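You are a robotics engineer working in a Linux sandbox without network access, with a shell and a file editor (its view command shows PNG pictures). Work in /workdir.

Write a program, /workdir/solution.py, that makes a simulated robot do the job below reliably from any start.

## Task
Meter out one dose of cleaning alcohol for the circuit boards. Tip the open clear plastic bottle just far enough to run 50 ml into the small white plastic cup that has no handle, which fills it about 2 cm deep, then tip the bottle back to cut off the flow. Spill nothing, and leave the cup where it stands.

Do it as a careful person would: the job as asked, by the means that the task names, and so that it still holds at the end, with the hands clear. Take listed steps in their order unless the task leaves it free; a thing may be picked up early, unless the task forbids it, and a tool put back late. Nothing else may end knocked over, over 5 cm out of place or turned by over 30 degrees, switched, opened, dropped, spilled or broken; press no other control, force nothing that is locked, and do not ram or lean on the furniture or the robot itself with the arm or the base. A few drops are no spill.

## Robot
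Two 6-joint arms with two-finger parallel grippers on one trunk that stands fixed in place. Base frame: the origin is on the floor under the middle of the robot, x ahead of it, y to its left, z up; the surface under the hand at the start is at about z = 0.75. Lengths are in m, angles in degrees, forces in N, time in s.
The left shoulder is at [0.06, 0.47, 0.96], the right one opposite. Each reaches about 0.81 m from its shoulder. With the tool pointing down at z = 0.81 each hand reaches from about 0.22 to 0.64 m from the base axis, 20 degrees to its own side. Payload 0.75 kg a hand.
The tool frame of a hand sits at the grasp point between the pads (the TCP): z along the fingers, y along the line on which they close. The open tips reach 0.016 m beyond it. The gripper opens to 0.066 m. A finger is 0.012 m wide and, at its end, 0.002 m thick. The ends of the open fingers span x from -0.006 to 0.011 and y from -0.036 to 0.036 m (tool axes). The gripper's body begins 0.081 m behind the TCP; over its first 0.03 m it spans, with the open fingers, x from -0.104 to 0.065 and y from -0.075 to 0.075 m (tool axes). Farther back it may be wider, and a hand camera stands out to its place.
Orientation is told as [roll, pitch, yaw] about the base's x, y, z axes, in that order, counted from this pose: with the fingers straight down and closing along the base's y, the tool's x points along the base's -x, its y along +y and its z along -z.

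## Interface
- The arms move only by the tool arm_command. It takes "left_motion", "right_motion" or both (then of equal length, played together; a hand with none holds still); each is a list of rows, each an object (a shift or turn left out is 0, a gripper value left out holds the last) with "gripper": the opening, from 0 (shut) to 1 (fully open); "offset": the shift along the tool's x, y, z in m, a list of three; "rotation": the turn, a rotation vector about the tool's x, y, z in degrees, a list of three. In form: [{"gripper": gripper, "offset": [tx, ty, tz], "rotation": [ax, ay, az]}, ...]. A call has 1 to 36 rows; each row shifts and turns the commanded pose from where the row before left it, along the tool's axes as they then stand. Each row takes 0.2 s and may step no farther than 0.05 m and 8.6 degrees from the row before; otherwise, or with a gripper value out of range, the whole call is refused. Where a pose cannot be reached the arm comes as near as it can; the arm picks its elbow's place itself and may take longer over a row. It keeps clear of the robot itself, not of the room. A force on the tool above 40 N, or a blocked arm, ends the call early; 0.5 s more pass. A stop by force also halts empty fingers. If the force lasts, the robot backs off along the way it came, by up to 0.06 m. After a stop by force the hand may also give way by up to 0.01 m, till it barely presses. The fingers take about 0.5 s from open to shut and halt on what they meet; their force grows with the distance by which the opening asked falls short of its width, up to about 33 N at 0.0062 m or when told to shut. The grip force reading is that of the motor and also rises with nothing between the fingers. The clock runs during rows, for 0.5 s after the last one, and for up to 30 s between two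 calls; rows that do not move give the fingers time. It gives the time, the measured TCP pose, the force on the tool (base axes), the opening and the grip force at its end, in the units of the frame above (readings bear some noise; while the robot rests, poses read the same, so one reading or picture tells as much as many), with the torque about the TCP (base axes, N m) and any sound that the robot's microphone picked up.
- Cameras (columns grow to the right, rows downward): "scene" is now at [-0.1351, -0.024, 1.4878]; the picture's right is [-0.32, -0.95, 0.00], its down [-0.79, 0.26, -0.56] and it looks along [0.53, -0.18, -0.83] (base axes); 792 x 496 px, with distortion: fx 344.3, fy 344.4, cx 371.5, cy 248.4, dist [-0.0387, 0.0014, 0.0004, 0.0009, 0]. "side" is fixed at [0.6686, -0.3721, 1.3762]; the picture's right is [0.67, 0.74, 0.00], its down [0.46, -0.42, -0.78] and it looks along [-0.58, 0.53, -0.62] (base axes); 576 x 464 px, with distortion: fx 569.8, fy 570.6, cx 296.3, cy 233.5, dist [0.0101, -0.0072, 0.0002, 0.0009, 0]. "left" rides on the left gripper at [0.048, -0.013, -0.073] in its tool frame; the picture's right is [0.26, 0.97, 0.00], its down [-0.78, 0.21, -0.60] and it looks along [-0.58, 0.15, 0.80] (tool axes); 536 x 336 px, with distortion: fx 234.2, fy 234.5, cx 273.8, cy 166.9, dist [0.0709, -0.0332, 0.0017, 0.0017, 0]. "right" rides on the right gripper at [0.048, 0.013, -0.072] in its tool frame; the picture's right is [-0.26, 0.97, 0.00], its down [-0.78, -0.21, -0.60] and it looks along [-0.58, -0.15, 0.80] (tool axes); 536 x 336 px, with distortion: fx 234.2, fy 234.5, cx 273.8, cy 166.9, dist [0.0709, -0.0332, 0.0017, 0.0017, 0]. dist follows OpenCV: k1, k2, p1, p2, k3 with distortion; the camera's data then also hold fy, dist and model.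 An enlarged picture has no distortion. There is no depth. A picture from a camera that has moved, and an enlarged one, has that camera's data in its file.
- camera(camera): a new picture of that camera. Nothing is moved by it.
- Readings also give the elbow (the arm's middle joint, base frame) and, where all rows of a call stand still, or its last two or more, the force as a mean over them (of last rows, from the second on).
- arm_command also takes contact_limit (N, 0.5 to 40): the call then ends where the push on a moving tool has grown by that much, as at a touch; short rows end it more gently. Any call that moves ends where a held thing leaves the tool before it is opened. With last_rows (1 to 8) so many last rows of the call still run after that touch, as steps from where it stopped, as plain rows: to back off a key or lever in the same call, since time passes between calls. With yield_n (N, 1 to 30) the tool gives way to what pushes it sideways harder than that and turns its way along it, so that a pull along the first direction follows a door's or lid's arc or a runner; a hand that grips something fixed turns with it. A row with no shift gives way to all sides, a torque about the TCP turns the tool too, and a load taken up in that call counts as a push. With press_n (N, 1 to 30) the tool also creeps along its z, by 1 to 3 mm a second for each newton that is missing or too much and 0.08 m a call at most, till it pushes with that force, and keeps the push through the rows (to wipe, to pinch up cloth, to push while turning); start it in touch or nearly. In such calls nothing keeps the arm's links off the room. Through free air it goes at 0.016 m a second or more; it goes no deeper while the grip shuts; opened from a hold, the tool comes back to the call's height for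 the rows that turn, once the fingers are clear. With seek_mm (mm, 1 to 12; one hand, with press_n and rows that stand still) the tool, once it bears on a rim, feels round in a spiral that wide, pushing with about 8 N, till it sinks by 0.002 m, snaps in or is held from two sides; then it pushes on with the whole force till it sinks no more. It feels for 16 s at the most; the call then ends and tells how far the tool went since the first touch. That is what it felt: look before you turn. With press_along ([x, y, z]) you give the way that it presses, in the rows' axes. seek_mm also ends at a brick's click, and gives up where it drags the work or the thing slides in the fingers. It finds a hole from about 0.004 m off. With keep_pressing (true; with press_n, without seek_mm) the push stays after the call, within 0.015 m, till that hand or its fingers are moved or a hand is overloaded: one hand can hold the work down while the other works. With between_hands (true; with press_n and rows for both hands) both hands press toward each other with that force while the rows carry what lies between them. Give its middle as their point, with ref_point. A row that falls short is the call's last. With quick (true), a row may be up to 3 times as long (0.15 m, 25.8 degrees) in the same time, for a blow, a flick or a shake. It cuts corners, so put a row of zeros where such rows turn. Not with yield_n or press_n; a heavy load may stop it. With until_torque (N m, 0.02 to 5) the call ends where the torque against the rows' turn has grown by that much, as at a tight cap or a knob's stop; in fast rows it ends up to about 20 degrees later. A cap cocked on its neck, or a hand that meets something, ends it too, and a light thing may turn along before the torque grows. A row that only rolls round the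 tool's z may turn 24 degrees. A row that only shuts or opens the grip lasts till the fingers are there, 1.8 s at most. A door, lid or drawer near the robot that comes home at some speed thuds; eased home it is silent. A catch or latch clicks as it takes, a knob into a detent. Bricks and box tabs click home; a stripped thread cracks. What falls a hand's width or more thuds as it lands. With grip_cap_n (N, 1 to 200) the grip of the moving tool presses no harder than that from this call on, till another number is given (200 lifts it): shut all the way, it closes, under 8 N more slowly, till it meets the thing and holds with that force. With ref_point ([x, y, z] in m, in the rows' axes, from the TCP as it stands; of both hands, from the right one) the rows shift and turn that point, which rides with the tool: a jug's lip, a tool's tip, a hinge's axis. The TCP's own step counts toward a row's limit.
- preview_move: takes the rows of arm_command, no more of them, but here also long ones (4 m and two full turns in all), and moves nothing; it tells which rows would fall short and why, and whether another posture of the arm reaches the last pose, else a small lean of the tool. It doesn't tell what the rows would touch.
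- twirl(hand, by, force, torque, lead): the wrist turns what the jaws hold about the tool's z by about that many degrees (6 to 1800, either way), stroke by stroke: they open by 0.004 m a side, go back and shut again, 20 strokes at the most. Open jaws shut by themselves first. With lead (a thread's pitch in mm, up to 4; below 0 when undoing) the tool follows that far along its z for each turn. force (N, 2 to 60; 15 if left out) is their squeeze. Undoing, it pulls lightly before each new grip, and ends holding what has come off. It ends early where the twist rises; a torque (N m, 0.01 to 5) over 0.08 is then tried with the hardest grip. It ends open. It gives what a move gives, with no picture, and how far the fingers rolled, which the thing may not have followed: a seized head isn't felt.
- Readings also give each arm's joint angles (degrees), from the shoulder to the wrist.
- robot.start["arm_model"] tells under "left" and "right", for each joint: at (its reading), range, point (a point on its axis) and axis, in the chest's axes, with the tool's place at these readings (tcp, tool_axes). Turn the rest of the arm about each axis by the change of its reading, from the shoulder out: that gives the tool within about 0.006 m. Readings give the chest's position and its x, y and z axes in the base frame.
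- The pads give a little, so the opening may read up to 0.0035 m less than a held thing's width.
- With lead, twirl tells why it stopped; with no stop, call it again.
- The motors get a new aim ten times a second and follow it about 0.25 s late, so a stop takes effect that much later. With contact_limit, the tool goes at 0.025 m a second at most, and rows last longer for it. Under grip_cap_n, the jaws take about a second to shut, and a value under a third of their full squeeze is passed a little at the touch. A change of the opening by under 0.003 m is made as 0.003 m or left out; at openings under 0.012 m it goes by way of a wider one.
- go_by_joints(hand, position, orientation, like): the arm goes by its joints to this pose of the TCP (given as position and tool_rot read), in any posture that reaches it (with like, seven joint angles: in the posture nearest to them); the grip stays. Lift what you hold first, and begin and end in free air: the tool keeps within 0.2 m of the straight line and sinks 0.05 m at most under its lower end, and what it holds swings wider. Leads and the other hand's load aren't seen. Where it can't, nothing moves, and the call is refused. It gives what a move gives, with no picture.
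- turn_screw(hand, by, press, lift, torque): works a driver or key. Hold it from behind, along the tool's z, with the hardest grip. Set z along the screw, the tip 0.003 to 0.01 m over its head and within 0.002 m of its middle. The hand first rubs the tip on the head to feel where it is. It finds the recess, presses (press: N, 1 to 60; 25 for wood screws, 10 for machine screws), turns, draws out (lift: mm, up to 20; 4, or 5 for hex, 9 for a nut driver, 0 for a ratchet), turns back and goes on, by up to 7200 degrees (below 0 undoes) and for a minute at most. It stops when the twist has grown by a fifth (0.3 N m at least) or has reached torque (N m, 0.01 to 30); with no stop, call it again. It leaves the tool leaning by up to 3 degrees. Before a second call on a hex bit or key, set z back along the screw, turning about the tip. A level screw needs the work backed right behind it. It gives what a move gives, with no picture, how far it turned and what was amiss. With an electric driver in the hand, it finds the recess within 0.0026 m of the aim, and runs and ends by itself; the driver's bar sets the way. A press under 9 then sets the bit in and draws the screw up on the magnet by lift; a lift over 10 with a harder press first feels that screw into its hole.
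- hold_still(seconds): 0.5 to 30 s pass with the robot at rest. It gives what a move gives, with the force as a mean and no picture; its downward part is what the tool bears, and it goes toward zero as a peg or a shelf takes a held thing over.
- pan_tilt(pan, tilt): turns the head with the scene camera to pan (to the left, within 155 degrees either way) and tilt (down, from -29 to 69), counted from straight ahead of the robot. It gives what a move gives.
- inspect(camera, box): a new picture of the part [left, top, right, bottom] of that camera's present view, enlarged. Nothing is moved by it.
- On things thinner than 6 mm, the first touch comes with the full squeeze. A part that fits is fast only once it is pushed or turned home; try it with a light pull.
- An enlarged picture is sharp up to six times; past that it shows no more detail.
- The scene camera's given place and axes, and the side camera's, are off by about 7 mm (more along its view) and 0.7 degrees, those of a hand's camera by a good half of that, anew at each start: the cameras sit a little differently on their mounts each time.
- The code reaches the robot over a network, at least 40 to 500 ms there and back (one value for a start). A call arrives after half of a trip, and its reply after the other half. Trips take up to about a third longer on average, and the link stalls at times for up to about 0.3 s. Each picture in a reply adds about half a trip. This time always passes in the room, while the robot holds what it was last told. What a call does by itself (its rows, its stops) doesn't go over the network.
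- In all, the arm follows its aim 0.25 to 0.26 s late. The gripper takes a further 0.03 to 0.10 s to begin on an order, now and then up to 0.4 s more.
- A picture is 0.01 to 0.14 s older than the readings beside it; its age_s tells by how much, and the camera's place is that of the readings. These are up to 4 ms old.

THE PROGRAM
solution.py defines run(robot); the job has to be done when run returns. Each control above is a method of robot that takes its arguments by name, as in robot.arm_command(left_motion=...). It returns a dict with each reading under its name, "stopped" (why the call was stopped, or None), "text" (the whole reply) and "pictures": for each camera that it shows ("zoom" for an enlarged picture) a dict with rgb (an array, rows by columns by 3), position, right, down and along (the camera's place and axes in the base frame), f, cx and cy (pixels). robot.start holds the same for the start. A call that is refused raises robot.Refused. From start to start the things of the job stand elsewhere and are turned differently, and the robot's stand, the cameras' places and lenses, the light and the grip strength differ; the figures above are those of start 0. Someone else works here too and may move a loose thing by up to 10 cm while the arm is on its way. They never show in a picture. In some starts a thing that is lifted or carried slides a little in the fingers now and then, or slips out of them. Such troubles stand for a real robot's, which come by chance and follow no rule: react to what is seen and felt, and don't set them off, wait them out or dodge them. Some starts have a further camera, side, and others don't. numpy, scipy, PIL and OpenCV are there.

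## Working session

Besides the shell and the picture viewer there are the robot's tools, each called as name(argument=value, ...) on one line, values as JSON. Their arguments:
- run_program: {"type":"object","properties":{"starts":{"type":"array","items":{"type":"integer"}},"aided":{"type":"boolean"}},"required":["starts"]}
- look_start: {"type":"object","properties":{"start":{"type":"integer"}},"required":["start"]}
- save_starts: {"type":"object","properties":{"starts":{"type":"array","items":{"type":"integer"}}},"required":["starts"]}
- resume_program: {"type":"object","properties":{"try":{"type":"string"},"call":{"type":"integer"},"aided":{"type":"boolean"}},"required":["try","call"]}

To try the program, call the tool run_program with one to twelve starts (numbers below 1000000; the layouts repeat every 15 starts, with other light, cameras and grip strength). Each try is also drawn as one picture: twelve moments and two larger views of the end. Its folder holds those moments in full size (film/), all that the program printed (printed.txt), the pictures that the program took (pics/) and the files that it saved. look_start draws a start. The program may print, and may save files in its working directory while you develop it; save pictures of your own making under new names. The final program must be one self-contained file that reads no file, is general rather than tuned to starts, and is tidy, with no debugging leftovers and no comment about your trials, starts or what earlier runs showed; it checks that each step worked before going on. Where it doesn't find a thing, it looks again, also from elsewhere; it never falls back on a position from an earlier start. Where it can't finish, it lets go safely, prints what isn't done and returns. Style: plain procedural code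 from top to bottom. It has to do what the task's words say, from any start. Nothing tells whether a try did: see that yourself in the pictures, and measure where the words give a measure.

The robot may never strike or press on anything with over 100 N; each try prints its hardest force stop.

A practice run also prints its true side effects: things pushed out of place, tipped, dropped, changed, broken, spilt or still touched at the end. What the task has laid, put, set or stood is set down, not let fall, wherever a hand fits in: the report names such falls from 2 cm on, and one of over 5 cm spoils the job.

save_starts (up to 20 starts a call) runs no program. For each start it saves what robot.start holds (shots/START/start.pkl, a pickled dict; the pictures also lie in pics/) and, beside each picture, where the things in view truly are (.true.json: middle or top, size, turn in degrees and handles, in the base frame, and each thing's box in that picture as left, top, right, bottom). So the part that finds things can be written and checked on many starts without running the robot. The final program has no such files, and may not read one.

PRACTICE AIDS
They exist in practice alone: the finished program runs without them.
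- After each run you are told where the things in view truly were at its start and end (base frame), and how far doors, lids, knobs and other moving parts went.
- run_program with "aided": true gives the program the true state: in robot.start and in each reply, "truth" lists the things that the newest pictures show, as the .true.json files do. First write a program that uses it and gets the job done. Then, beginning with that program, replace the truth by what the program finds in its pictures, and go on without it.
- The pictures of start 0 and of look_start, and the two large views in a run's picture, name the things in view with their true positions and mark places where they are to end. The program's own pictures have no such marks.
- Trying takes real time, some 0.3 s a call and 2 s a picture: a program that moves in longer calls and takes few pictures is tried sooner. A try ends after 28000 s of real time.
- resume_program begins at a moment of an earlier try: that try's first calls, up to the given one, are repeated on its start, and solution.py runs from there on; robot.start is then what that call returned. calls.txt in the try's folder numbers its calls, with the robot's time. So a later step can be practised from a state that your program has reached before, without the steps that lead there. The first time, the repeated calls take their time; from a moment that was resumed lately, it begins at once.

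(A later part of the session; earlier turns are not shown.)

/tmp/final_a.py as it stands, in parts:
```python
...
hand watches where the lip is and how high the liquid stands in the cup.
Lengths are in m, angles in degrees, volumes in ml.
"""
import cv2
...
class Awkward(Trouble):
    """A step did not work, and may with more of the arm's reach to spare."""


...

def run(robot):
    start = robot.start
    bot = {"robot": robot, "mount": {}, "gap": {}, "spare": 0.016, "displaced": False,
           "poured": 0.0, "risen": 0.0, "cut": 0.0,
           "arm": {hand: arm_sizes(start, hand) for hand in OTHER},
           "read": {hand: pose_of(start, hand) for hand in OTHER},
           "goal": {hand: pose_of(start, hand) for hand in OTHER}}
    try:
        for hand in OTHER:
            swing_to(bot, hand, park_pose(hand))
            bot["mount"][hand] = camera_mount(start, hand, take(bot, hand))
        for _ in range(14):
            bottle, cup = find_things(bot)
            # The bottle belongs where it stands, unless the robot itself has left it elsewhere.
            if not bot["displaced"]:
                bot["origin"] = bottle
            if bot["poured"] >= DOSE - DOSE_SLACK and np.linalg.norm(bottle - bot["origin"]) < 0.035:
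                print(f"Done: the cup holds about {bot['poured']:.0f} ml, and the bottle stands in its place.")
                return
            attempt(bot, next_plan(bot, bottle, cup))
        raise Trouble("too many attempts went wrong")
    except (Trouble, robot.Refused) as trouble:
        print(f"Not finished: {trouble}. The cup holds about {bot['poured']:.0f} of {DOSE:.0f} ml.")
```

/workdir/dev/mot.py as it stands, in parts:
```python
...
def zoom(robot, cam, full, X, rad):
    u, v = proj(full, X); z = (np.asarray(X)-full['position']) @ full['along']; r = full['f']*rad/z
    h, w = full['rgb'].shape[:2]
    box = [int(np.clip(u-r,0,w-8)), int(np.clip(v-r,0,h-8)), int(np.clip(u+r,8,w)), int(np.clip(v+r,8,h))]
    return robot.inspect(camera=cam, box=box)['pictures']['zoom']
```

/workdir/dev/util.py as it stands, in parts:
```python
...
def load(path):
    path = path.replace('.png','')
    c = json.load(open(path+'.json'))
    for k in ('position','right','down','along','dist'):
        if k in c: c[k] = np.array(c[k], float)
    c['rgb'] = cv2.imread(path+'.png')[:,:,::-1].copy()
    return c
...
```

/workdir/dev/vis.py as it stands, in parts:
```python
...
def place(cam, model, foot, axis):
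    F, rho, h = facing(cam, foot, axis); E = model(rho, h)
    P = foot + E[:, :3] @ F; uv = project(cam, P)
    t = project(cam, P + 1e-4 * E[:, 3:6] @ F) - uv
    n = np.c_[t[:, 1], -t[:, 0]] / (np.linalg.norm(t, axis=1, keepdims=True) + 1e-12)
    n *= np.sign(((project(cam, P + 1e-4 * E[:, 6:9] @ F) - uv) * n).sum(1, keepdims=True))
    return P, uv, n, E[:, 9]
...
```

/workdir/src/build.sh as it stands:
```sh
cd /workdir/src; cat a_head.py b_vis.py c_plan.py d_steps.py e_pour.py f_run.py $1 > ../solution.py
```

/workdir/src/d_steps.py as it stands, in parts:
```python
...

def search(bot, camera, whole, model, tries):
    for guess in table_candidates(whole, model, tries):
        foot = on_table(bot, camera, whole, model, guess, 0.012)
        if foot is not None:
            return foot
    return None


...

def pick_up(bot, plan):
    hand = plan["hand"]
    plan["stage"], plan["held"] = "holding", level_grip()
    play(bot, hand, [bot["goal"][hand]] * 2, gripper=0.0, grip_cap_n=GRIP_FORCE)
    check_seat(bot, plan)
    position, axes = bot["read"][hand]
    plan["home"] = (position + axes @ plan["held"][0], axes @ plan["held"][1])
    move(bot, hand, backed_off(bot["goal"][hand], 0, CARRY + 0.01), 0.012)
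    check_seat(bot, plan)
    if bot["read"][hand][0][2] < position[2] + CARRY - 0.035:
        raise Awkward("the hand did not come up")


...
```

run_program(starts=[300,302,303,306,308,309,311,312,314,316], aided=false)

```text
start 300: the program ran to its end; ended at 143 s after 156 calls; force stops 0; side effects: none; picture: runs/025_start300/film.png
truly, at the start (base frame, m): alcohol bottle middle [0.4, -0.102, 0.819], turned 129.0 degrees; weighing cup middle [0.35, 0.078, 0.778], turned 63.0 degrees; lid middle [0.4, -0.3, 0.758], turned -90.0 degrees; cell charger middle [0.575, -0.135, 0.764], turned -95.0 degrees; test button middle [0.577, -0.039, 0.769], slid to -0.0 (shut 0.0, open 0.003); charger switch middle [0.61, -0.172, 0.774], turned to -0.0 degrees (shut 0.0, open 40.0); steel dish middle [0.582, -0.27, 0.766], turned -90.0 degrees; cell tester middle [0.582, -0.018, 0.764], turned -81.0 degrees; rechargeable cell middle [0.567, 0.073, 0.761], turned -106.0 degrees; rechargeable cell middle [0.574, 0.097, 0.761], turned -100.0 degrees; rechargeable cell middle [0.575, 0.127, 0.761], turned -104.0 degrees; cell tray middle [0.576, 0.112, 0.755], turned -101.0 degrees; circuit board middle [0.555, -0.395, 0.762], turned -86.0 degrees
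truly, at the end (base frame, m): alcohol bottle middle [0.4, -0.104, 0.819], turned 133.0 degrees; weighing cup middle [0.35, 0.078, 0.778], turned 63.0 degrees; wide clear box lid middle [0.375, 0.631, 0.928], turned -89.0 degrees; lid middle [0.4, -0.3, 0.758], turned -90.0 degrees; wide clear box middle [0.374, 0.631, 0.85], turned -89.0 degrees; keypad double zero key middle [0.544, 0.402, 0.77], slid to -0.0 (shut 0.0, open 0.003); keypad dot key middle [0.544, 0.421, 0.77], slid to -0.0 (shut 0.0, open 0.003); keypad zero key middle [0.543, 0.45, 0.77], slid to -0.0 (shut 0.0, open 0.003); circuit board middle [0.555, -0.395, 0.762], turned -86.0 degrees; pliers middle [0.55, 0.275, 0.758], turned -76.0 degrees; keypad ok key middle [0.563, 0.403, 0.77], slid to -0.0 (shut 0.0, open 0.003); keypad three key middle [0.563, 0.422, 0.77], slid to -0.0 (shut 0.0, open 0.003); forward arrow key middle [0.543, 0.483, 0.77], slid to -0.0 (shut 0.0, open 0.003); keypad two key middle [0.563, 0.441, 0.77], slid to -0.0 (shut 0.0, open 0.003); keypad one key middle [0.562, 0.46, 0.77], slid to -0.0 (shut 0.0, open 0.003); down arrow key middle [0.543, 0.502, 0.77], slid to -0.0 (shut 0.0, open 0.003)
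truly, parts that move: test button slides from 0 (shut) to 3 (open) mm: -0 at the start, -0 to -0 on the way, -0 at the end; charger switch turns from 0 (shut) to 40 (open) degrees: -0 at the start, -0 to -0 on the way, -0 at the end; keypad double zero key slides from 0 (shut) to 3 (open) mm: -0 at the start, -0 to -0 on the way, -0 at the end; keypad dot key slides from 0 (shut) to 3 (open) mm: -0 at the start, -0 to -0 on the way, -0 at the end; keypad zero key slides from 0 (shut) to 3 (open) mm: -0 at the start, -0 to -0 on the way, -0 at the end; keypad ok key slides from 0 (shut) to 3 (open) mm: -0 at the start, -0 to -0 on the way, -0 at the end; keypad three key slides from 0 (shut) to 3 (open) mm: -0 at the start, -0 to -0 on the way, -0 at the end; forward arrow key slides from 0 (shut) to 3 (open) mm: -0 at the start, -0 to -0 on the way, -0 at the end
Done: the cup holds about 49 ml, and the bottle stands in its place.

start 302: the program ran to its end; ended at 120 s after 147 calls; force stops 0; side effects: none; picture: runs/025_start302/film.png
truly, at the start (base frame, m): alcohol bottle middle [0.447, -0.116, 0.819], turned 52.0 degrees; weighing cup middle [0.285, 0.119, 0.778], turned 157.0 degrees; lid middle [0.4, -0.2, 0.758], turned -90.0 degrees; rechargeable cell middle [0.567, 0.173, 0.761], turned -106.0 degrees; rechargeable cell middle [0.574, 0.197, 0.761], turned -100.0 degrees; test button middle [0.577, 0.061, 0.769], slid to -0.0 (shut 0.0, open 0.003); rechargeable cell middle [0.575, 0.226, 0.761], turned -104.0 degrees; cell tester middle [0.582, 0.082, 0.764], turned -81.0 degrees; cell tray middle [0.576, 0.211, 0.755], turned -101.0 degrees; rechargeable cell middle [0.587, 0.249, 0.761], turned -97.0 degrees;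 cell charger middle [0.575, -0.035, 0.764], turned -95.0 degrees; pliers middle [0.55, 0.375, 0.758], turned -76.0 degrees; steel dish middle [0.582, -0.17, 0.766], turned -90.0 degrees; charger switch middle [0.61, -0.072, 0.774], turned to -0.0 degrees (shut 0.0, open 40.0)
truly, at the end (base frame, m): alcohol bottle middle [0.444, -0.115, 0.819], turned 49.0 degrees; weighing cup middle [0.285, 0.119, 0.778], turned 157.0 degrees; lid middle [0.4, -0.2, 0.758], turned -90.0 degrees; pliers middle [0.55, 0.375, 0.758], turned -76.0 degrees; wide clear box lid middle [0.375, 0.731, 0.928], turned -89.0 degrees; circuit board middle [0.555, -0.295, 0.762], turned -86.0 degrees; keypad double zero key middle [0.544, 0.502, 0.77], slid to -0.0 (shut 0.0, open 0.003); keypad dot key middle [0.544, 0.521, 0.77], slid to -0.0 (shut 0.0, open 0.003); keypad ok key middle [0.563, 0.503, 0.77], slid to -0.0 (shut 0.0, open 0.003); keypad three key middle [0.563, 0.522, 0.77], slid to -0.0 (shut 0.0, open 0.003); keypad zero key middle [0.544, 0.55, 0.77], slid to -0.0 (shut 0.0, open 0.003); rechargeable cell middle [0.575, 0.226, 0.761], turned -104.0 degrees; rechargeable cell middle [0.587, 0.249, 0.761], turned -97.0 degrees; keypad equals key middle [0.582, 0.503, 0.77], slid to -0.0 (shut 0.0, open 0.003); brass wool pot middle [0.545, -0.56, 0.768], turned -90.0 degrees; keypad two key middle [0.563, 0.541, 0.77], slid to -0.0 (shut 0.0, open 0.003)
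truly, parts that move: test button slides from 0 (shut) to 3 (open) mm: -0 at the start, -0 to -0 on the way, -0 at the end; charger switch turns from 0 (shut) to 40 (open) degrees: -0 at the start, -0 to -0 on the way, -0 at the end; keypad double zero key slides from 0 (shut) to 3 (open) mm: -0 at the start, -0 to -0 on the way, -0 at the end; keypad dot key slides from 0 (shut) to 3 (open) mm: -0 at the start, -0 to -0 on the way, -0 at the end; keypad ok key slides from 0 (shut) to 3 (open) mm: -0 at the start, -0 to -0 on the way, -0 at the end; keypad three key slides from 0 (shut) to 3 (open) mm: -0 at the start, -0 to -0 on the way, -0 at the end; keypad zero key slides from 0 (shut) to 3 (open) mm: -0 at the start, -0 to -0 on the way, -0 at the end; keypad equals key slides from 0 (shut) to 3 (open) mm: -0 at the start, -0 to -0 on the way, -0 at the end
Done: the cup holds about 53 ml, and the bottle stands in its place.

start 303: the program ran to its end; ended at 110 s after 143 calls; force stops 0; side effects: none; picture: runs/025_start303/film.png
truly, at the start (base frame, m): alcohol bottle middle [0.361, -0.04, 0.819], turned -159.0 degrees; weighing cup middle [0.449, 0.135, 0.778], turned 59.0 degrees; pliers middle [0.55, 0.325, 0.758], turned -76.0 degrees; rechargeable cell middle [0.587, 0.2, 0.761], turned -97.0 degrees; rechargeable cell middle [0.575, 0.177, 0.761], turned -104.0 degrees; keypad double zero key middle [0.544, 0.452, 0.77], slid to -0.0 (shut 0.0, open 0.003); mug middle [0.66, 0.3, 0.797], turned -50.0 degrees; rechargeable cell middle [0.574, 0.147, 0.761], turned -100.0 degrees; keypad ok key middle [0.563, 0.453, 0.77], slid to -0.0 (shut 0.0, open 0.003); keypad dot key middle [0.544, 0.471, 0.77], slid to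 -0.0 (shut 0.0, open 0.003); cell tray middle [0.576, 0.162, 0.755], turned -101.0 degrees; rechargeable cell middle [0.567, 0.123, 0.761], turned -106.0 degrees; keypad equals key middle [0.582, 0.453, 0.77], slid to -0.0 (shut 0.0, open 0.003); keypad three key middle [0.563, 0.472, 0.77], slid to -0.0 (shut 0.0, open 0.003); keypad zero key middle [0.543, 0.5, 0.77], slid to -0.0 (shut 0.0, open 0.003); keypad six key middle [0.582, 0.472, 0.77], slid to -0.0 (shut 0.0, open 0.003)
truly, at the end (base frame, m): alcohol bottle middle [0.362, -0.043, 0.819], turned -159.0 degrees; weighing cup middle [0.449, 0.135, 0.778], turned 59.0 degrees; lid middle [0.4, -0.25, 0.758], turned -90.0 degrees; wide clear box lid middle [0.375, 0.681, 0.928], turned -89.0 degrees; pliers middle [0.55, 0.325, 0.758], turned -76.0 degrees; circuit board middle [0.555, -0.345, 0.762], turned -86.0 degrees; keypad double zero key middle [0.544, 0.452, 0.77], slid to -0.0 (shut 0.0, open 0.003); keypad dot key middle [0.544, 0.471, 0.77], slid to -0.0 (shut 0.0, open 0.003); keypad ok key middle [0.563, 0.453, 0.77], slid to -0.0 (shut 0.0, open 0.003); keypad zero key middle [0.543, 0.5, 0.77], slid to -0.0 (shut 0.0, open 0.003); keypad three key middle [0.563, 0.472, 0.77], slid to -0.0 (shut 0.0, open 0.003); wide clear box middle [0.374, 0.681, 0.85], turned -89.0 degrees; keypad two key middle [0.563, 0.491, 0.77], slid to -0.0 (shut 0.0, open 0.003); keypad equals key middle [0.582, 0.453, 0.77], slid to -0.0 (shut 0.0, open 0.003); forward arrow key middle [0.543, 0.533, 0.77], slid to -0.0 (shut 0.0, open 0.003); keypad one key middle [0.562, 0.51, 0.77], slid to -0.0 (shut 0.0, open 0.003)
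truly, parts that move: keypad double zero key slides from 0 (shut) to 3 (open) mm: -0 at the start, -0 to -0 on the way, -0 at the end; keypad ok key slides from 0 (shut) to 3 (open) mm: -0 at the start, -0 to -0 on the way, -0 at the end; keypad dot key slides from 0 (shut) to 3 (open) mm: -0 at the start, -0 to -0 on the way, -0 at the end; keypad equals key slides from 0 (shut) to 3 (open) mm: -0 at the start, -0 to -0 on the way, -0 at the end; keypad three key slides from 0 (shut) to 3 (open) mm: -0 at the start, -0 to -0 on the way, -0 at the end; keypad zero key slides from 0 (shut) to 3 (open) mm: -0 at the start, -0 to -0 on the way, -0 at the end; keypad six key slides from 0 (shut) to 3 (open) mm: -0 at the start, -0 to -0 on the way, -0 at the end; keypad two key slides from 0 (shut) to 3 (open) mm: -0 at the start, -0 to -0 on the way, -0 at the end
Done: the cup holds about 53 ml, and the bottle stands in its place.

start 306: the program ran to its end; ended at 134 s after 152 calls; force stops 0; side effects: none; picture: runs/025_start306/film.png
truly, at the start (base frame, m): alcohol bottle middle [0.241, -0.202, 0.819], turned 147.0 degrees; weighing cup middle [0.283, 0.118, 0.778], turned -143.0 degrees; rechargeable cell middle [0.517, 0.073, 0.761], turned -106.0 degrees; rechargeable cell middle [0.524, 0.097, 0.761], turned -100.0 degrees; rechargeable cell middle [0.525, 0.126, 0.761], turned -104.0 degrees; cell tray middle [0.526, 0.111, 0.755], turned -101.0 degrees; rechargeable cell middle [0.537, 0.149, 0.761], turned -97.0 degrees; test button middle [0.527, -0.039, 0.769], slid to -0.0 (shut 0.0, open 0.003); cell tester middle [0.532, -0.018, 0.764], turned -81.0 degrees; lid middle [0.35, -0.3, 0.758], turned -90.0 degrees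; pliers middle [0.5, 0.275, 0.758], turned -76.0 degrees; mug middle [0.61, 0.25, 0.797], turned -50.0 degrees; cell charger middle [0.525, -0.135, 0.764], turned -95.0 degrees; charger switch middle [0.56, -0.172, 0.774], turned to -0.0 degrees (shut 0.0, open 40.0); steel dish middle [0.532, -0.27, 0.766], turned -90.0 degrees; keypad double zero key middle [0.494, 0.402, 0.77], slid to -0.0 (shut 0.0, open 0.003)
truly, at the end (base frame, m): alcohol bottle middle [0.238, -0.203, 0.819], turned 146.0 degrees; weighing cup middle [0.283, 0.118, 0.778], turned -143.0 degrees; wide clear box lid middle [0.325, 0.631, 0.928], turned -89.0 degrees; lid middle [0.35, -0.3, 0.758], turned -90.0 degrees; keypad double zero key middle [0.494, 0.402, 0.77], slid to -0.0 (shut 0.0, open 0.003); keypad dot key middle [0.494, 0.421, 0.77], slid to -0.0 (shut 0.0, open 0.003); keypad zero key middle [0.494, 0.45, 0.77], slid to -0.0 (shut 0.0, open 0.003); circuit board middle [0.505, -0.395, 0.762], turned -86.0 degrees; keypad ok key middle [0.513, 0.403, 0.77], slid to -0.0 (shut 0.0, open 0.003); pliers middle [0.5, 0.275, 0.758], turned -76.0 degrees; keypad three key middle [0.513, 0.422, 0.77], slid to -0.0 (shut 0.0, open 0.003); keypad two key middle [0.513, 0.441, 0.77], slid to -0.0 (shut 0.0, open 0.003); forward arrow key middle [0.493, 0.483, 0.77], slid to -0.0 (shut 0.0, open 0.003); wide clear box middle [0.325, 0.631, 0.85], turned -89.0 degrees; keypad one key middle [0.512, 0.46, 0.77], slid to -0.0 (shut 0.0, open 0.003); keypad equals key middle [0.532, 0.403, 0.77], slid to -0.0 (shut 0.0, open 0.003)
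truly, parts that move: test button slides from 0 (shut) to 3 (open) mm: -0 at the start, -0 to -0 on the way, -0 at the end; charger switch turns from 0 (shut) to 40 (open) degrees: -0 at the start, -0 to -0 on the way, -0 at the end; keypad double zero key slides from 0 (shut) to 3 (open) mm: -0 at the start, -0 to -0 on the way, -0 at the end; keypad dot key slides from 0 (shut) to 3 (open) mm: -0 at the start, -0 to -0 on the way, -0 at the end; keypad zero key slides from 0 (shut) to 3 (open) mm: -0 at the start, -0 to -0 on the way, -0 at the end; keypad ok key slides from 0 (shut) to 3 (open) mm: -0 at the start, -0 to -0 on the way, -0 at the end; keypad three key slides from 0 (shut) to 3 (open) mm: -0 at the start, -0 to -0 on the way, -0 at the end; keypad two key slides from 0 (shut) to 3 (open) mm: -0 at the start, -0 to -0 on the way, -0 at the end
Done: the cup holds about 50 ml, and the bottle stands in its place.

start 308: the program ran to its end; ended at 141 s after 152 calls; force stops 0; side effects: none; picture: runs/025_start308/film.png
truly, at the start (base frame, m): alcohol bottle middle [0.312, -0.113, 0.819], turned 94.0 degrees; weighing cup middle [0.299, 0.157, 0.778], turned -153.0 degrees; lid middle [0.35, -0.25, 0.758], turned -90.0 degrees; cell charger middle [0.525, -0.085, 0.764], turned -95.0 degrees; charger switch middle [0.56, -0.122, 0.774], turned to -0.0 degrees (shut 0.0, open 40.0); steel dish middle [0.532, -0.22, 0.766], turned -90.0 degrees; test button middle [0.527, 0.011, 0.769], slid to -0.0 (shut 0.0, open 0.003); rechargeable cell middle [0.517, 0.123, 0.761], turned -106.0 degrees; rechargeable cell middle [0.524, 0.147, 0.761], turned -100.0 degrees; rechargeable cell middle [0.525, 0.177, 0.761],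 turned -104.0 degrees; cell tray middle [0.526, 0.162, 0.755], turned -101.0 degrees; rechargeable cell middle [0.537, 0.2, 0.761], turned -97.0 degrees; cell tester middle [0.532, 0.032, 0.764], turned -81.0 degrees; circuit board middle [0.505, -0.345, 0.762], turned -86.0 degrees; pliers middle [0.5, 0.325, 0.758], turned -76.0 degrees; mug middle [0.61, 0.3, 0.797], turned -50.0 degrees
truly, at the end (base frame, m): alcohol bottle middle [0.313, -0.115, 0.819], turned 99.0 degrees; weighing cup middle [0.299, 0.157, 0.778], turned -153.0 degrees; lid middle [0.35, -0.25, 0.758], turned -90.0 degrees; wide clear box lid middle [0.325, 0.681, 0.928], turned -89.0 degrees; pliers middle [0.5, 0.325, 0.758], turned -76.0 degrees; keypad double zero key middle [0.494, 0.452, 0.77], slid to -0.0 (shut 0.0, open 0.003); circuit board middle [0.505, -0.345, 0.762], turned -86.0 degrees; keypad dot key middle [0.494, 0.471, 0.77], slid to -0.0 (shut 0.0, open 0.003); keypad ok key middle [0.513, 0.453, 0.77], slid to -0.0 (shut 0.0, open 0.003); keypad zero key middle [0.493, 0.5, 0.77], slid to -0.0 (shut 0.0, open 0.003); keypad three key middle [0.513, 0.472, 0.77], slid to -0.0 (shut 0.0, open 0.003); keypad two key middle [0.513, 0.491, 0.77], slid to -0.0 (shut 0.0, open 0.003); keypad equals key middle [0.532, 0.453, 0.77], slid to -0.0 (shut 0.0, open 0.003); keypad six key middle [0.532, 0.472, 0.77], slid to -0.0 (shut 0.0, open 0.003); forward arrow key middle [0.493, 0.533, 0.77], slid to -0.0 (shut 0.0, open 0.003); keypad one key middle [0.512, 0.51, 0.77], slid to -0.0 (shut 0.0, open 0.003)
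truly, parts that move: charger switch turns from 0 (shut) to 40 (open) degrees: -0 at the start, -0 to -0 on the way, -0 at the end; test button slides from 0 (shut) to 3 (open) mm: -0 at the start, -0 to -0 on the way, -0 at the end; keypad double zero key slides from 0 (shut) to 3 (open) mm: -0 at the start, -0 to -0 on the way, -0 at the end; keypad dot key slides from 0 (shut) to 3 (open) mm: -0 at the start, -0 to -0 on the way, -0 at the end; keypad ok key slides from 0 (shut) to 3 (open) mm: -0 at the start, -0 to -0 on the way, -0 at the end; keypad zero key slides from 0 (shut) to 3 (open) mm: -0 at the start, -0 to -0 on the way, -0 at the end; keypad three key slides from 0 (shut) to 3 (open) mm: -0 at the start, -0 to -0 on the way, -0 at the end; keypad two key slides from 0 (shut) to 3 (open) mm: -0 at the start, -0 to -0 on the way, -0 at the end
Done: the cup holds about 51 ml, and the bottle stands in its place.

start 309: the program ran to its end; ended at 127 s after 164 calls; force stops 0; side effects: none; picture: runs/025_start309/film.png
truly, at the start (base frame, m): alcohol bottle middle [0.391, -0.042, 0.819], turned 171.0 degrees; weighing cup middle [0.278, 0.11, 0.778], turned -57.0 degrees; rechargeable cell middle [0.575, 0.226, 0.761], turned -104.0 degrees; rechargeable cell middle [0.574, 0.197, 0.761], turned -100.0 degrees; rechargeable cell middle [0.567, 0.173, 0.761], turned -106.0 degrees; rechargeable cell middle [0.587, 0.249, 0.761], turned -97.0 degrees; cell tray middle [0.576, 0.211, 0.755], turned -101.0 degrees; pliers middle [0.55, 0.375, 0.758], turned -76.0 degrees; mug middle [0.66, 0.35, 0.797], turned -50.0 degrees; cell tester middle [0.582, 0.082, 0.764], turned -81.0 degrees; lid middle [0.4, -0.2,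 0.758], turned -90.0 degrees; test button middle [0.577, 0.061, 0.769], slid to -0.0 (shut 0.0, open 0.003); keypad double zero key middle [0.544, 0.502, 0.77], slid to -0.0 (shut 0.0, open 0.003); keypad ok key middle [0.563, 0.503, 0.77], slid to -0.0 (shut 0.0, open 0.003); keypad dot key middle [0.544, 0.521, 0.77], slid to -0.0 (shut 0.0, open 0.003); keypad equals key middle [0.582, 0.503, 0.77], slid to -0.0 (shut 0.0, open 0.003)
truly, at the end (base frame, m): alcohol bottle middle [0.393, -0.041, 0.819], turned 171.0 degrees; weighing cup middle [0.278, 0.11, 0.778], turned -57.0 degrees; lid middle [0.4, -0.2, 0.758], turned -90.0 degrees; pliers middle [0.55, 0.375, 0.758], turned -76.0 degrees; circuit board middle [0.555, -0.295, 0.762], turned -86.0 degrees; wide clear box lid middle [0.375, 0.731, 0.928], turned -89.0 degrees; keypad double zero key middle [0.544, 0.502, 0.77], slid to -0.0 (shut 0.0, open 0.003); keypad dot key middle [0.544, 0.521, 0.77], slid to -0.0 (shut 0.0, open 0.003); keypad ok key middle [0.563, 0.503, 0.77], slid to -0.0 (shut 0.0, open 0.003); keypad three key middle [0.563, 0.522, 0.77], slid to -0.0 (shut 0.0, open 0.003); keypad zero key middle [0.544, 0.55, 0.77], slid to -0.0 (shut 0.0, open 0.003); rechargeable cell middle [0.575, 0.226, 0.761], turned -104.0 degrees; rechargeable cell middle [0.587, 0.249, 0.761], turned -97.0 degrees; brass wool pot middle [0.545, -0.56, 0.768], turned -90.0 degrees; keypad equals key middle [0.582, 0.503, 0.77], slid to -0.0 (shut 0.0, open 0.003); keypad six key middle [0.582, 0.522, 0.77], slid to -0.0 (shut 0.0, open 0.003)
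truly, parts that move: test button slides from 0 (shut) to 3 (open) mm: -0 at the start, -0 to -0 on the way, -0 at the end; keypad double zero key slides from 0 (shut) to 3 (open) mm: -0 at the start, -0 to -0 on the way, -0 at the end; keypad ok key slides from 0 (shut) to 3 (open) mm: -0 at the start, -0 to -0 on the way, -0 at the end; keypad dot key slides from 0 (shut) to 3 (open) mm: -0 at the start, -0 to -0 on the way, -0 at the end; keypad equals key slides from 0 (shut) to 3 (open) mm: -0 at the start, -0 to -0 on the way, -0 at the end; keypad three key slides from 0 (shut) to 3 (open) mm: -0 at the start, -0 to -0 on the way, -0 at the end; keypad zero key slides from 0 (shut) to 3 (open) mm: -0 at the start, -0 to -0 on the way, -0 at the end; keypad two key slides from 0 (shut) to 3 (open) mm: -0 at the start, -0 to -0 on the way, -0 at the end
Done: the cup holds about 52 ml, and the bottle stands in its place.

start 311: the program ran to its end; ended at 184 s after 155 calls; force stops 0; side effects: none; picture: runs/025_start311/film.png
truly, at the start (base frame, m): alcohol bottle middle [0.451, -0.111, 0.819], turned -171.0 degrees; weighing cup middle [0.408, 0.027, 0.778], turned 112.0 degrees; lid middle [0.4, -0.25, 0.758], turned -90.0 degrees; rechargeable cell middle [0.567, 0.123, 0.761], turned -106.0 degrees; rechargeable cell middle [0.574, 0.147, 0.761], turned -100.0 degrees; steel dish middle [0.582, -0.22, 0.766], turned -90.0 degrees; test button middle [0.577, 0.011, 0.769], slid to -0.0 (shut 0.0, open 0.003); rechargeable cell middle [0.575, 0.177, 0.761], turned -104.0 degrees; cell tester middle [0.582, 0.032, 0.764], turned -81.0 degrees; cell tray middle [0.576, 0.162, 0.755], turned -101.0 degrees; circuit board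 middle [0.555, -0.345, 0.762], turned -86.0 degrees; rechargeable cell middle [0.587, 0.2, 0.761], turned -97.0 degrees; charger switch middle [0.61, -0.122, 0.774], turned to -0.0 degrees (shut 0.0, open 40.0); cell charger middle [0.575, -0.085, 0.764], turned -95.0 degrees; pliers middle [0.55, 0.325, 0.758], turned -76.0 degrees; circuit board middle [0.665, -0.325, 0.762], turned -103.0 degrees
truly, at the end (base frame, m): alcohol bottle middle [0.456, -0.109, 0.819], turned -164.0 degrees; weighing cup middle [0.408, 0.027, 0.778], turned 112.0 degrees; lid middle [0.4, -0.25, 0.758], turned -90.0 degrees; wide clear box lid middle [0.375, 0.681, 0.928], turned -89.0 degrees; circuit board middle [0.555, -0.345, 0.762], turned -86.0 degrees; pliers middle [0.55, 0.325, 0.758], turned -76.0 degrees; keypad double zero key middle [0.544, 0.452, 0.77], slid to -0.0 (shut 0.0, open 0.003); keypad dot key middle [0.544, 0.471, 0.77], slid to -0.0 (shut 0.0, open 0.003); keypad ok key middle [0.563, 0.453, 0.77], slid to -0.0 (shut 0.0, open 0.003); keypad zero key middle [0.543, 0.5, 0.77], slid to -0.0 (shut 0.0, open 0.003); keypad three key middle [0.563, 0.472, 0.77], slid to -0.0 (shut 0.0, open 0.003); keypad two key middle [0.563, 0.491, 0.77], slid to -0.0 (shut 0.0, open 0.003); wide clear box middle [0.374, 0.681, 0.85], turned -89.0 degrees; keypad equals key middle [0.582, 0.453, 0.77], slid to -0.0 (shut 0.0, open 0.003); forward arrow key middle [0.543, 0.533, 0.77], slid to -0.0 (shut 0.0, open 0.003); keypad one key middle [0.562, 0.51, 0.77], slid to -0.0 (shut 0.0, open 0.003)
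truly, parts that move: test button slides from 0 (shut) to 3 (open) mm: -0 at the start, -0 to -0 on the way, -0 at the end; charger switch turns from 0 (shut) to 40 (open) degrees: -0 at the start, -0 to -0 on the way, -0 at the end; keypad double zero key slides from 0 (shut) to 3 (open) mm: -0 at the start, -0 to -0 on the way, -0 at the end; keypad dot key slides from 0 (shut) to 3 (open) mm: -0 at the start, -0 to -0 on the way, -0 at the end; keypad ok key slides from 0 (shut) to 3 (open) mm: -0 at the start, -0 to -0 on the way, -0 at the end; keypad zero key slides from 0 (shut) to 3 (open) mm: -0 at the start, -0 to -0 on the way, -0 at the end; keypad three key slides from 0 (shut) to 3 (open) mm: -0 at the start, -0 to -0 on the way, -0 at the end; keypad two key slides from 0 (shut) to 3 (open) mm: -0 at the start, -0 to -0 on the way, -0 at the end
Done: the cup holds about 50 ml, and the bottle stands in its place.

start 312: the program ran to its end; ended at 115 s after 150 calls; force stops 0; side effects: none; picture: runs/025_start312/film.png
truly, at the start (base frame, m): alcohol bottle middle [0.438, -0.015, 0.819], turned 4.0 degrees; weighing cup middle [0.446, 0.172, 0.778], turned -93.0 degrees; lid middle [0.4, -0.2, 0.758], turned -90.0 degrees; cell charger middle [0.575, -0.035, 0.764], turned -95.0 degrees; test button middle [0.577, 0.061, 0.769], slid to -0.0 (shut 0.0, open 0.003); charger switch middle [0.61, -0.072, 0.774], turned to -0.0 degrees (shut 0.0, open 40.0); steel dish middle [0.582, -0.17, 0.766], turned -90.0 degrees; cell tester middle [0.582, 0.082, 0.764], turned -81.0 degrees; rechargeable cell middle [0.567, 0.173, 0.761], turned -106.0 degrees; circuit board middle [0.555, -0.295, 0.762], turned -86.0 degrees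; rechargeable cell middle [0.574, 0.197, 0.761], turned -100.0 degrees; cell tray middle [0.576, 0.212, 0.755], turned -101.0 degrees; kitchen scale tare button middle [0.7, 0.021, 0.769], slid to -0.0 (shut 0.0, open 0.002); rechargeable cell middle [0.575, 0.227, 0.761], turned -104.0 degrees
truly, at the end (base frame, m): alcohol bottle middle [0.437, -0.015, 0.819], turned 4.0 degrees; weighing cup middle [0.446, 0.172, 0.778], turned -93.0 degrees; lid middle [0.4, -0.2, 0.758], turned -90.0 degrees; pliers middle [0.55, 0.375, 0.758], turned -76.0 degrees; wide clear box lid middle [0.375, 0.731, 0.928], turned -89.0 degrees; circuit board middle [0.555, -0.295, 0.762], turned -86.0 degrees; keypad double zero key middle [0.544, 0.502, 0.77], slid to -0.0 (shut 0.0, open 0.003); keypad dot key middle [0.544, 0.521, 0.77], slid to -0.0 (shut 0.0, open 0.003); keypad ok key middle [0.563, 0.503, 0.77], slid to -0.0 (shut 0.0, open 0.003); keypad three key middle [0.563, 0.522, 0.77], slid to -0.0 (shut 0.0, open 0.003); keypad zero key middle [0.543, 0.55, 0.77], slid to -0.0 (shut 0.0, open 0.003); rechargeable cell middle [0.575, 0.227, 0.761], turned -104.0 degrees; rechargeable cell middle [0.587, 0.25, 0.761], turned -97.0 degrees; keypad equals key middle [0.582, 0.503, 0.77], slid to -0.0 (shut 0.0, open 0.003); brass wool pot middle [0.545, -0.56, 0.768], turned -90.0 degrees; rechargeable cell middle [0.574, 0.197, 0.761], turned -100.0 degrees
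truly, parts that move: test button slides from 0 (shut) to 3 (open) mm: -0 at the start, -0 to -0 on the way, -0 at the end; charger switch turns from 0 (shut) to 40 (open) degrees: -0 at the start, -0 to -0 on the way, -0 at the end; kitchen scale tare button slides from 0 (shut) to 2 (open) mm: -0 at the start, -0 to -0 on the way, -0 at the end; keypad double zero key slides from 0 (shut) to 3 (open) mm: -0 at the start, -0 to -0 on the way, -0 at the end; keypad dot key slides from 0 (shut) to 3 (open) mm: -0 at the start, -0 to -0 on the way, -0 at the end; keypad ok key slides from 0 (shut) to 3 (open) mm: -0 at the start, -0 to -0 on the way, -0 at the end; keypad three key slides from 0 (shut) to 3 (open) mm: -0 at the start, -0 to -0 on the way, -0 at the end; keypad zero key slides from 0 (shut) to 3 (open) mm: -0 at the start, -0 to -0 on the way, -0 at the end
Done: the cup holds about 50 ml, and the bottle stands in its place.

start 314: the program ran to its end; ended at 123 s after 151 calls; force stops 0; side effects: none; picture: runs/025_start314/film.png
truly, at the start (base frame, m): alcohol bottle middle [0.293, -0.142, 0.819], turned 32.0 degrees; weighing cup middle [0.459, 0.107, 0.778], turned 42.0 degrees; lid middle [0.4, -0.3, 0.758], turned -90.0 degrees; cell charger middle [0.575, -0.135, 0.764], turned -95.0 degrees; charger switch middle [0.61, -0.172, 0.774], turned to -0.0 degrees (shut 0.0, open 40.0); steel dish middle [0.582, -0.27, 0.766], turned -90.0 degrees; test button middle [0.577, -0.039, 0.769], slid to -0.0 (shut 0.0, open 0.003); rechargeable cell middle [0.567, 0.073, 0.761], turned -106.0 degrees; rechargeable cell middle [0.574, 0.097, 0.761], turned -100.0 degrees; rechargeable cell middle [0.575, 0.126,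 0.761], turned -104.0 degrees; cell tray middle [0.576, 0.111, 0.755], turned -101.0 degrees; cell tester middle [0.582, -0.018, 0.764], turned -81.0 degrees; rechargeable cell middle [0.587, 0.149, 0.761], turned -97.0 degrees; circuit board middle [0.555, -0.395, 0.762], turned -86.0 degrees; pliers middle [0.55, 0.275, 0.758], turned -76.0 degrees; kitchen scale tare button middle [0.7, -0.079, 0.769], slid to -0.0 (shut 0.0, open 0.002)
truly, at the end (base frame, m): alcohol bottle middle [0.296, -0.145, 0.819], turned 42.0 degrees; weighing cup middle [0.459, 0.107, 0.778], turned 42.0 degrees; wide clear box lid middle [0.375, 0.631, 0.928], turned -89.0 degrees; lid middle [0.4, -0.3, 0.758], turned -90.0 degrees; wide clear box middle [0.375, 0.631, 0.85], turned -89.0 degrees; keypad double zero key middle [0.544, 0.402, 0.77], slid to -0.0 (shut 0.0, open 0.003); keypad dot key middle [0.544, 0.421, 0.77], slid to -0.0 (shut 0.0, open 0.003); keypad zero key middle [0.544, 0.45, 0.77], slid to -0.0 (shut 0.0, open 0.003); keypad ok key middle [0.563, 0.403, 0.77], slid to -0.0 (shut 0.0, open 0.003); pliers middle [0.55, 0.275, 0.758], turned -76.0 degrees; circuit board middle [0.555, -0.395, 0.762], turned -86.0 degrees; keypad three key middle [0.563, 0.422, 0.77], slid to -0.0 (shut 0.0, open 0.003); forward arrow key middle [0.543, 0.483, 0.77], slid to -0.0 (shut 0.0, open 0.003); keypad two key middle [0.563, 0.441, 0.77], slid to -0.0 (shut 0.0, open 0.003); keypad one key middle [0.562, 0.46, 0.77], slid to -0.0 (shut 0.0, open 0.003); down arrow key middle [0.543, 0.502, 0.77], slid to -0.0 (shut 0.0, open 0.003)
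truly, parts that move: charger switch turns from 0 (shut) to 40 (open) degrees: -0 at the start, -0 to -0 on the way, -0 at the end; test button slides from 0 (shut) to 3 (open) mm: -0 at the start, -0 to -0 on the way, -0 at the end; kitchen scale tare button slides from 0 (shut) to 2 (open) mm: -0 at the start, -0 to -0 on the way, -0 at the end; keypad double zero key slides from 0 (shut) to 3 (open) mm: -0 at the start, -0 to -0 on the way, -0 at the end; keypad dot key slides from 0 (shut) to 3 (open) mm: -0 at the start, -0 to -0 on the way, -0 at the end; keypad zero key slides from 0 (shut) to 3 (open) mm: -0 at the start, -0 to -0 on the way, -0 at the end; keypad ok key slides from 0 (shut) to 3 (open) mm: -0 at the start, -0 to -0 on the way, -0 at the end; keypad three key slides from 0 (shut) to 3 (open) mm: -0 at the start, -0 to -0 on the way, -0 at the end
Done: the cup holds about 51 ml, and the bottle stands in its place.

start 316: the program ran to its end; ended at 114 s after 147 calls; force stops 0; side effects: none; picture: runs/025_start316/film.png
truly, at the start (base frame, m): alcohol bottle middle [0.298, -0.096, 0.819], turned 33.0 degrees; weighing cup middle [0.377, 0.072, 0.778], turned -98.0 degrees; lid middle [0.4, -0.2, 0.758], turned -90.0 degrees; rechargeable cell middle [0.567, 0.173, 0.761], turned -106.0 degrees; test button middle [0.577, 0.061, 0.769], slid to -0.0 (shut 0.0, open 0.003); rechargeable cell middle [0.574, 0.197, 0.761], turned -100.0 degrees; cell tester middle [0.582, 0.082, 0.764], turned -81.0 degrees; rechargeable cell middle [0.575, 0.226, 0.761], turned -104.0 degrees; cell tray middle [0.576, 0.211, 0.755], turned -101.0 degrees; rechargeable cell middle [0.587, 0.249, 0.761], turned -97.0 degrees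; cell charger middle [0.575, -0.035, 0.764], turned -95.0 degrees; pliers middle [0.55, 0.375, 0.758], turned -76.0 degrees; charger switch middle [0.61, -0.072, 0.774], turned to -0.0 degrees (shut 0.0, open 40.0)
truly, at the end (base frame, m): alcohol bottle middle [0.299, -0.098, 0.819], turned 34.0 degrees; weighing cup middle [0.377, 0.072, 0.778], turned -98.0 degrees; lid middle [0.4, -0.2, 0.758], turned -90.0 degrees; pliers middle [0.55, 0.375, 0.758], turned -76.0 degrees; wide clear box lid middle [0.375, 0.731, 0.928], turned -89.0 degrees; circuit board middle [0.555, -0.295, 0.762], turned -86.0 degrees; keypad double zero key middle [0.544, 0.502, 0.77], slid to -0.0 (shut 0.0, open 0.003); keypad dot key middle [0.544, 0.521, 0.77], slid to -0.0 (shut 0.0, open 0.003); keypad ok key middle [0.563, 0.503, 0.77], slid to -0.0 (shut 0.0, open 0.003); keypad three key middle [0.563, 0.522, 0.77], slid to -0.0 (shut 0.0, open 0.003); keypad zero key middle [0.544, 0.55, 0.77], slid to -0.0 (shut 0.0, open 0.003); rechargeable cell middle [0.575, 0.226, 0.761], turned -104.0 degrees; rechargeable cell middle [0.587, 0.249, 0.761], turned -97.0 degrees; keypad equals key middle [0.582, 0.503, 0.77], slid to -0.0 (shut 0.0, open 0.003); keypad six key middle [0.582, 0.522, 0.77], slid to -0.0 (shut 0.0, open 0.003); brass wool pot middle [0.545, -0.56, 0.768], turned -90.0 degrees
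truly, parts that move: test button slides from 0 (shut) to 3 (open) mm: -0 at the start, -0 to -0 on the way, -0 at the end; charger switch turns from 0 (shut) to 40 (open) degrees: -0 at the start, -0 to -0 on the way, -0 at the end; keypad double zero key slides from 0 (shut) to 3 (open) mm: -0 at the start, -0 to -0 on the way, -0 at the end; keypad dot key slides from 0 (shut) to 3 (open) mm: -0 at the start, -0 to -0 on the way, -0 at the end; keypad ok key slides from 0 (shut) to 3 (open) mm: -0 at the start, -0 to -0 on the way, -0 at the end; keypad three key slides from 0 (shut) to 3 (open) mm: -0 at the start, -0 to -0 on the way, -0 at the end; keypad zero key slides from 0 (shut) to 3 (open) mm: -0 at the start, -0 to -0 on the way, -0 at the end; keypad equals key slides from 0 (shut) to 3 (open) mm: -0 at the start, -0 to -0 on the way, -0 at the end
Done: the cup holds about 49 ml, and the bottle stands in its place.
```

```bash
cd /workdir; ls runs/025_start302/pics | tail -12; cat > dev/fin.py <<'EOF'
import sys, glob, json, re, cv2, numpy as np
tiles = []
for run in sys.argv[1:]:
    z = sorted(glob.glob(f'/workdir/runs/{run}/pics/*zoom.png'))
    calls = [l.split() for l in open(f'/workdir/runs/{run}/calls.txt') if l[0].isdigit()]
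    last = max(int(c[0]) for c in calls if c[3].startswith('hold_still'))
    n = lambda f: int(re.findall(r'(\d+)_zoom', f)[0])
    sel = [f for f in z if 'scene' not in open(f[:-4] + '.json').read()]
    pos = [(f, json.load(open(f[:-4] + '.json'))) for f in z]
    sel = [f for f, j in pos if j['position'][0] > 0.0 or j['position'][2] < 1.35]
    im = cv2.resize(cv2.imread(sel[-2]), (300, 300), interpolation=cv2.INTER_AREA)
    im = np.clip(im * (200 / np.percentile(im, 97)), 0, 255).astype(np.uint8)
    txt = re.findall(r'about (\d+)', open(f'/workdir/runs/{run}/printed.txt').read())[-1]
    cv2.putText(im, f'{run[9:]}: {txt} ml', (4, 18), 0, 0.6, (0, 255, 255), 2); tiles.append(im)
while len(tiles) % 5: tiles.append(tiles[0] * 0)
cv2.imwrite('/tmp/m.png', np.vstack([np.hstack(tiles[i:i + 5]) for i in range(0, len(tiles), 5)]))
EOF
python3 dev/fin.py $(cd runs; ls -d 025_*)
```

```text
151_left.json
151_left.png
153_left.json
153_left.png
155_left.json
155_left.png
163_scene.json
163_scene.png
164_zoom.json
164_zoom.png
165_zoom.json
165_zoom.png
```

View /tmp/m.png

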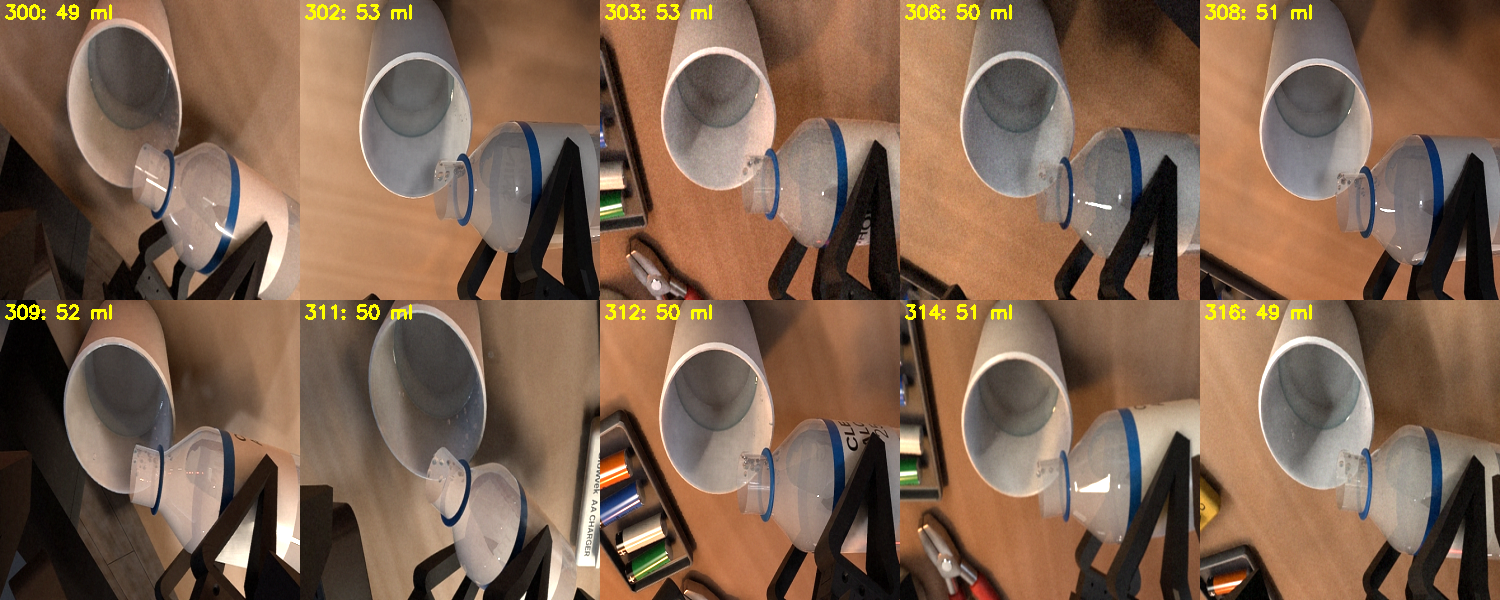

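```bash
cd /workdir; cat > dev/seq.py <<'EOF'
import sys, glob, json, cv2, numpy as np
rows = []
for run in sys.argv[1:]:
    z = sorted(glob.glob(f'/workdir/runs/{run}/pics/*zoom.png'))
    sel = [f for f in z if (lambda j: j['position'][0] > 0.0 or j['position'][2] < 1.35)(json.load(open(f[:-4] + '.json')))]
    t = []
    for f in [sel[k] for k in (-22, -14, -8, -2)]:
        im = cv2.resize(cv2.imread(f), (380, 380), interpolation=cv2.INTER_AREA)
        im = np.clip(im * (200 / np.percentile(im, 97)), 0, 255).astype(np.uint8)
        cv2.putText(im, run[9:] + ' ' + f.split('/')[-1][:3], (4, 18), 0, 0.6, (0, 255, 255), 2); t.append(im)
    rows.append(np.hstack(t))
cv2.imwrite('/tmp/m.png', np.vstack(rows))
EOF
python3 dev/seq.py 025_start311 025_start309
```

```text
(no output)
```

View /tmp/m.png

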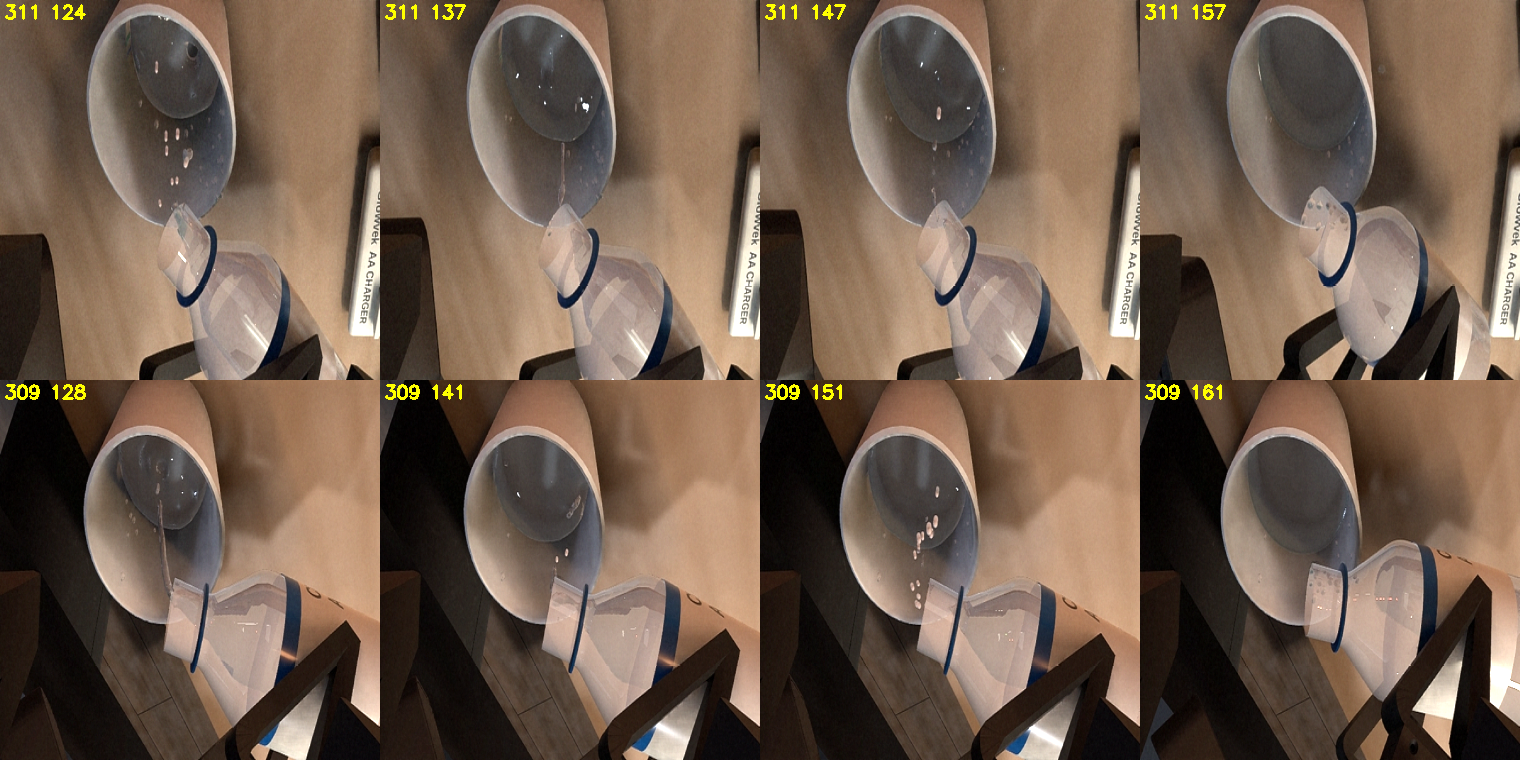

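```bash
cd /workdir/src; python3 - <<'EOF'
def sub(f, a, b):
    s = open(f).read(); assert s.count(a) == 1, (f, a, s.count(a)); open(f, 'w').write(s.replace(a, b))
sub('a_head.py', "A step did not work, and may with more of the arm's reach to spare.", "A step did not work, but may work with more of the arm's reach to spare.")
sub('a_head.py', '''Lengths are in m, angles in degrees, volumes in ml.
''', '''Lengths are in m, angles in degrees, volumes in ml. A pose is (position, axes).
`bot` holds the robot and what is known so far; `plan` holds one attempt at the job.
''')
sub('d_steps.py', '''def pick_up(bot, plan):
''', '''def pick_up(bot, plan):
    """Grip the bottle and lift it, checking how it sits in the hand after each."""
''')
sub('d_steps.py', '''def search(bot, camera, whole, model, tries):
''', '''def search(bot, camera, whole, model, tries):
    """The foot of the thing, wherever on the table it stands; None if it isn't seen."""
''')
sub('f_run.py', '''def run(robot):
''', '''def run(robot):
    """Look, plan and try, until the dose is in the cup and the bottle stands in its place."""
''')
s = open('f_run.py').read().lstrip('\n'); open('f_run.py', 'w').write(s)
EOF
sh build.sh; cd ..; diff /tmp/final_a.py solution.py; cp solution.py /workdir/src/final_copy.txt; md5sum solution.py
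```

```text
5c5,6
< Lengths are in m, angles in degrees, volumes in ml.
---
> Lengths are in m, angles in degrees, volumes in ml. A pose is (position, axes).
> `bot` holds the robot and what is known so far; `plan` holds one attempt at the job.
44c45
<     """A step did not work, and may with more of the arm's reach to spare."""
---
>     """A step did not work, but may work with more of the arm's reach to spare."""
717a719
>     """The foot of the thing, wherever on the table it stands; None if it isn't seen."""
839a842
>     """Grip the bottle and lift it, checking how it sits in the hand after each."""
1119d1121
< 
1188a1191
>     """Look, plan and try, until the dose is in the cup and the bottle stands in its place."""
2d28fa978d31fe864e7c901875e38cf1  solution.py
```

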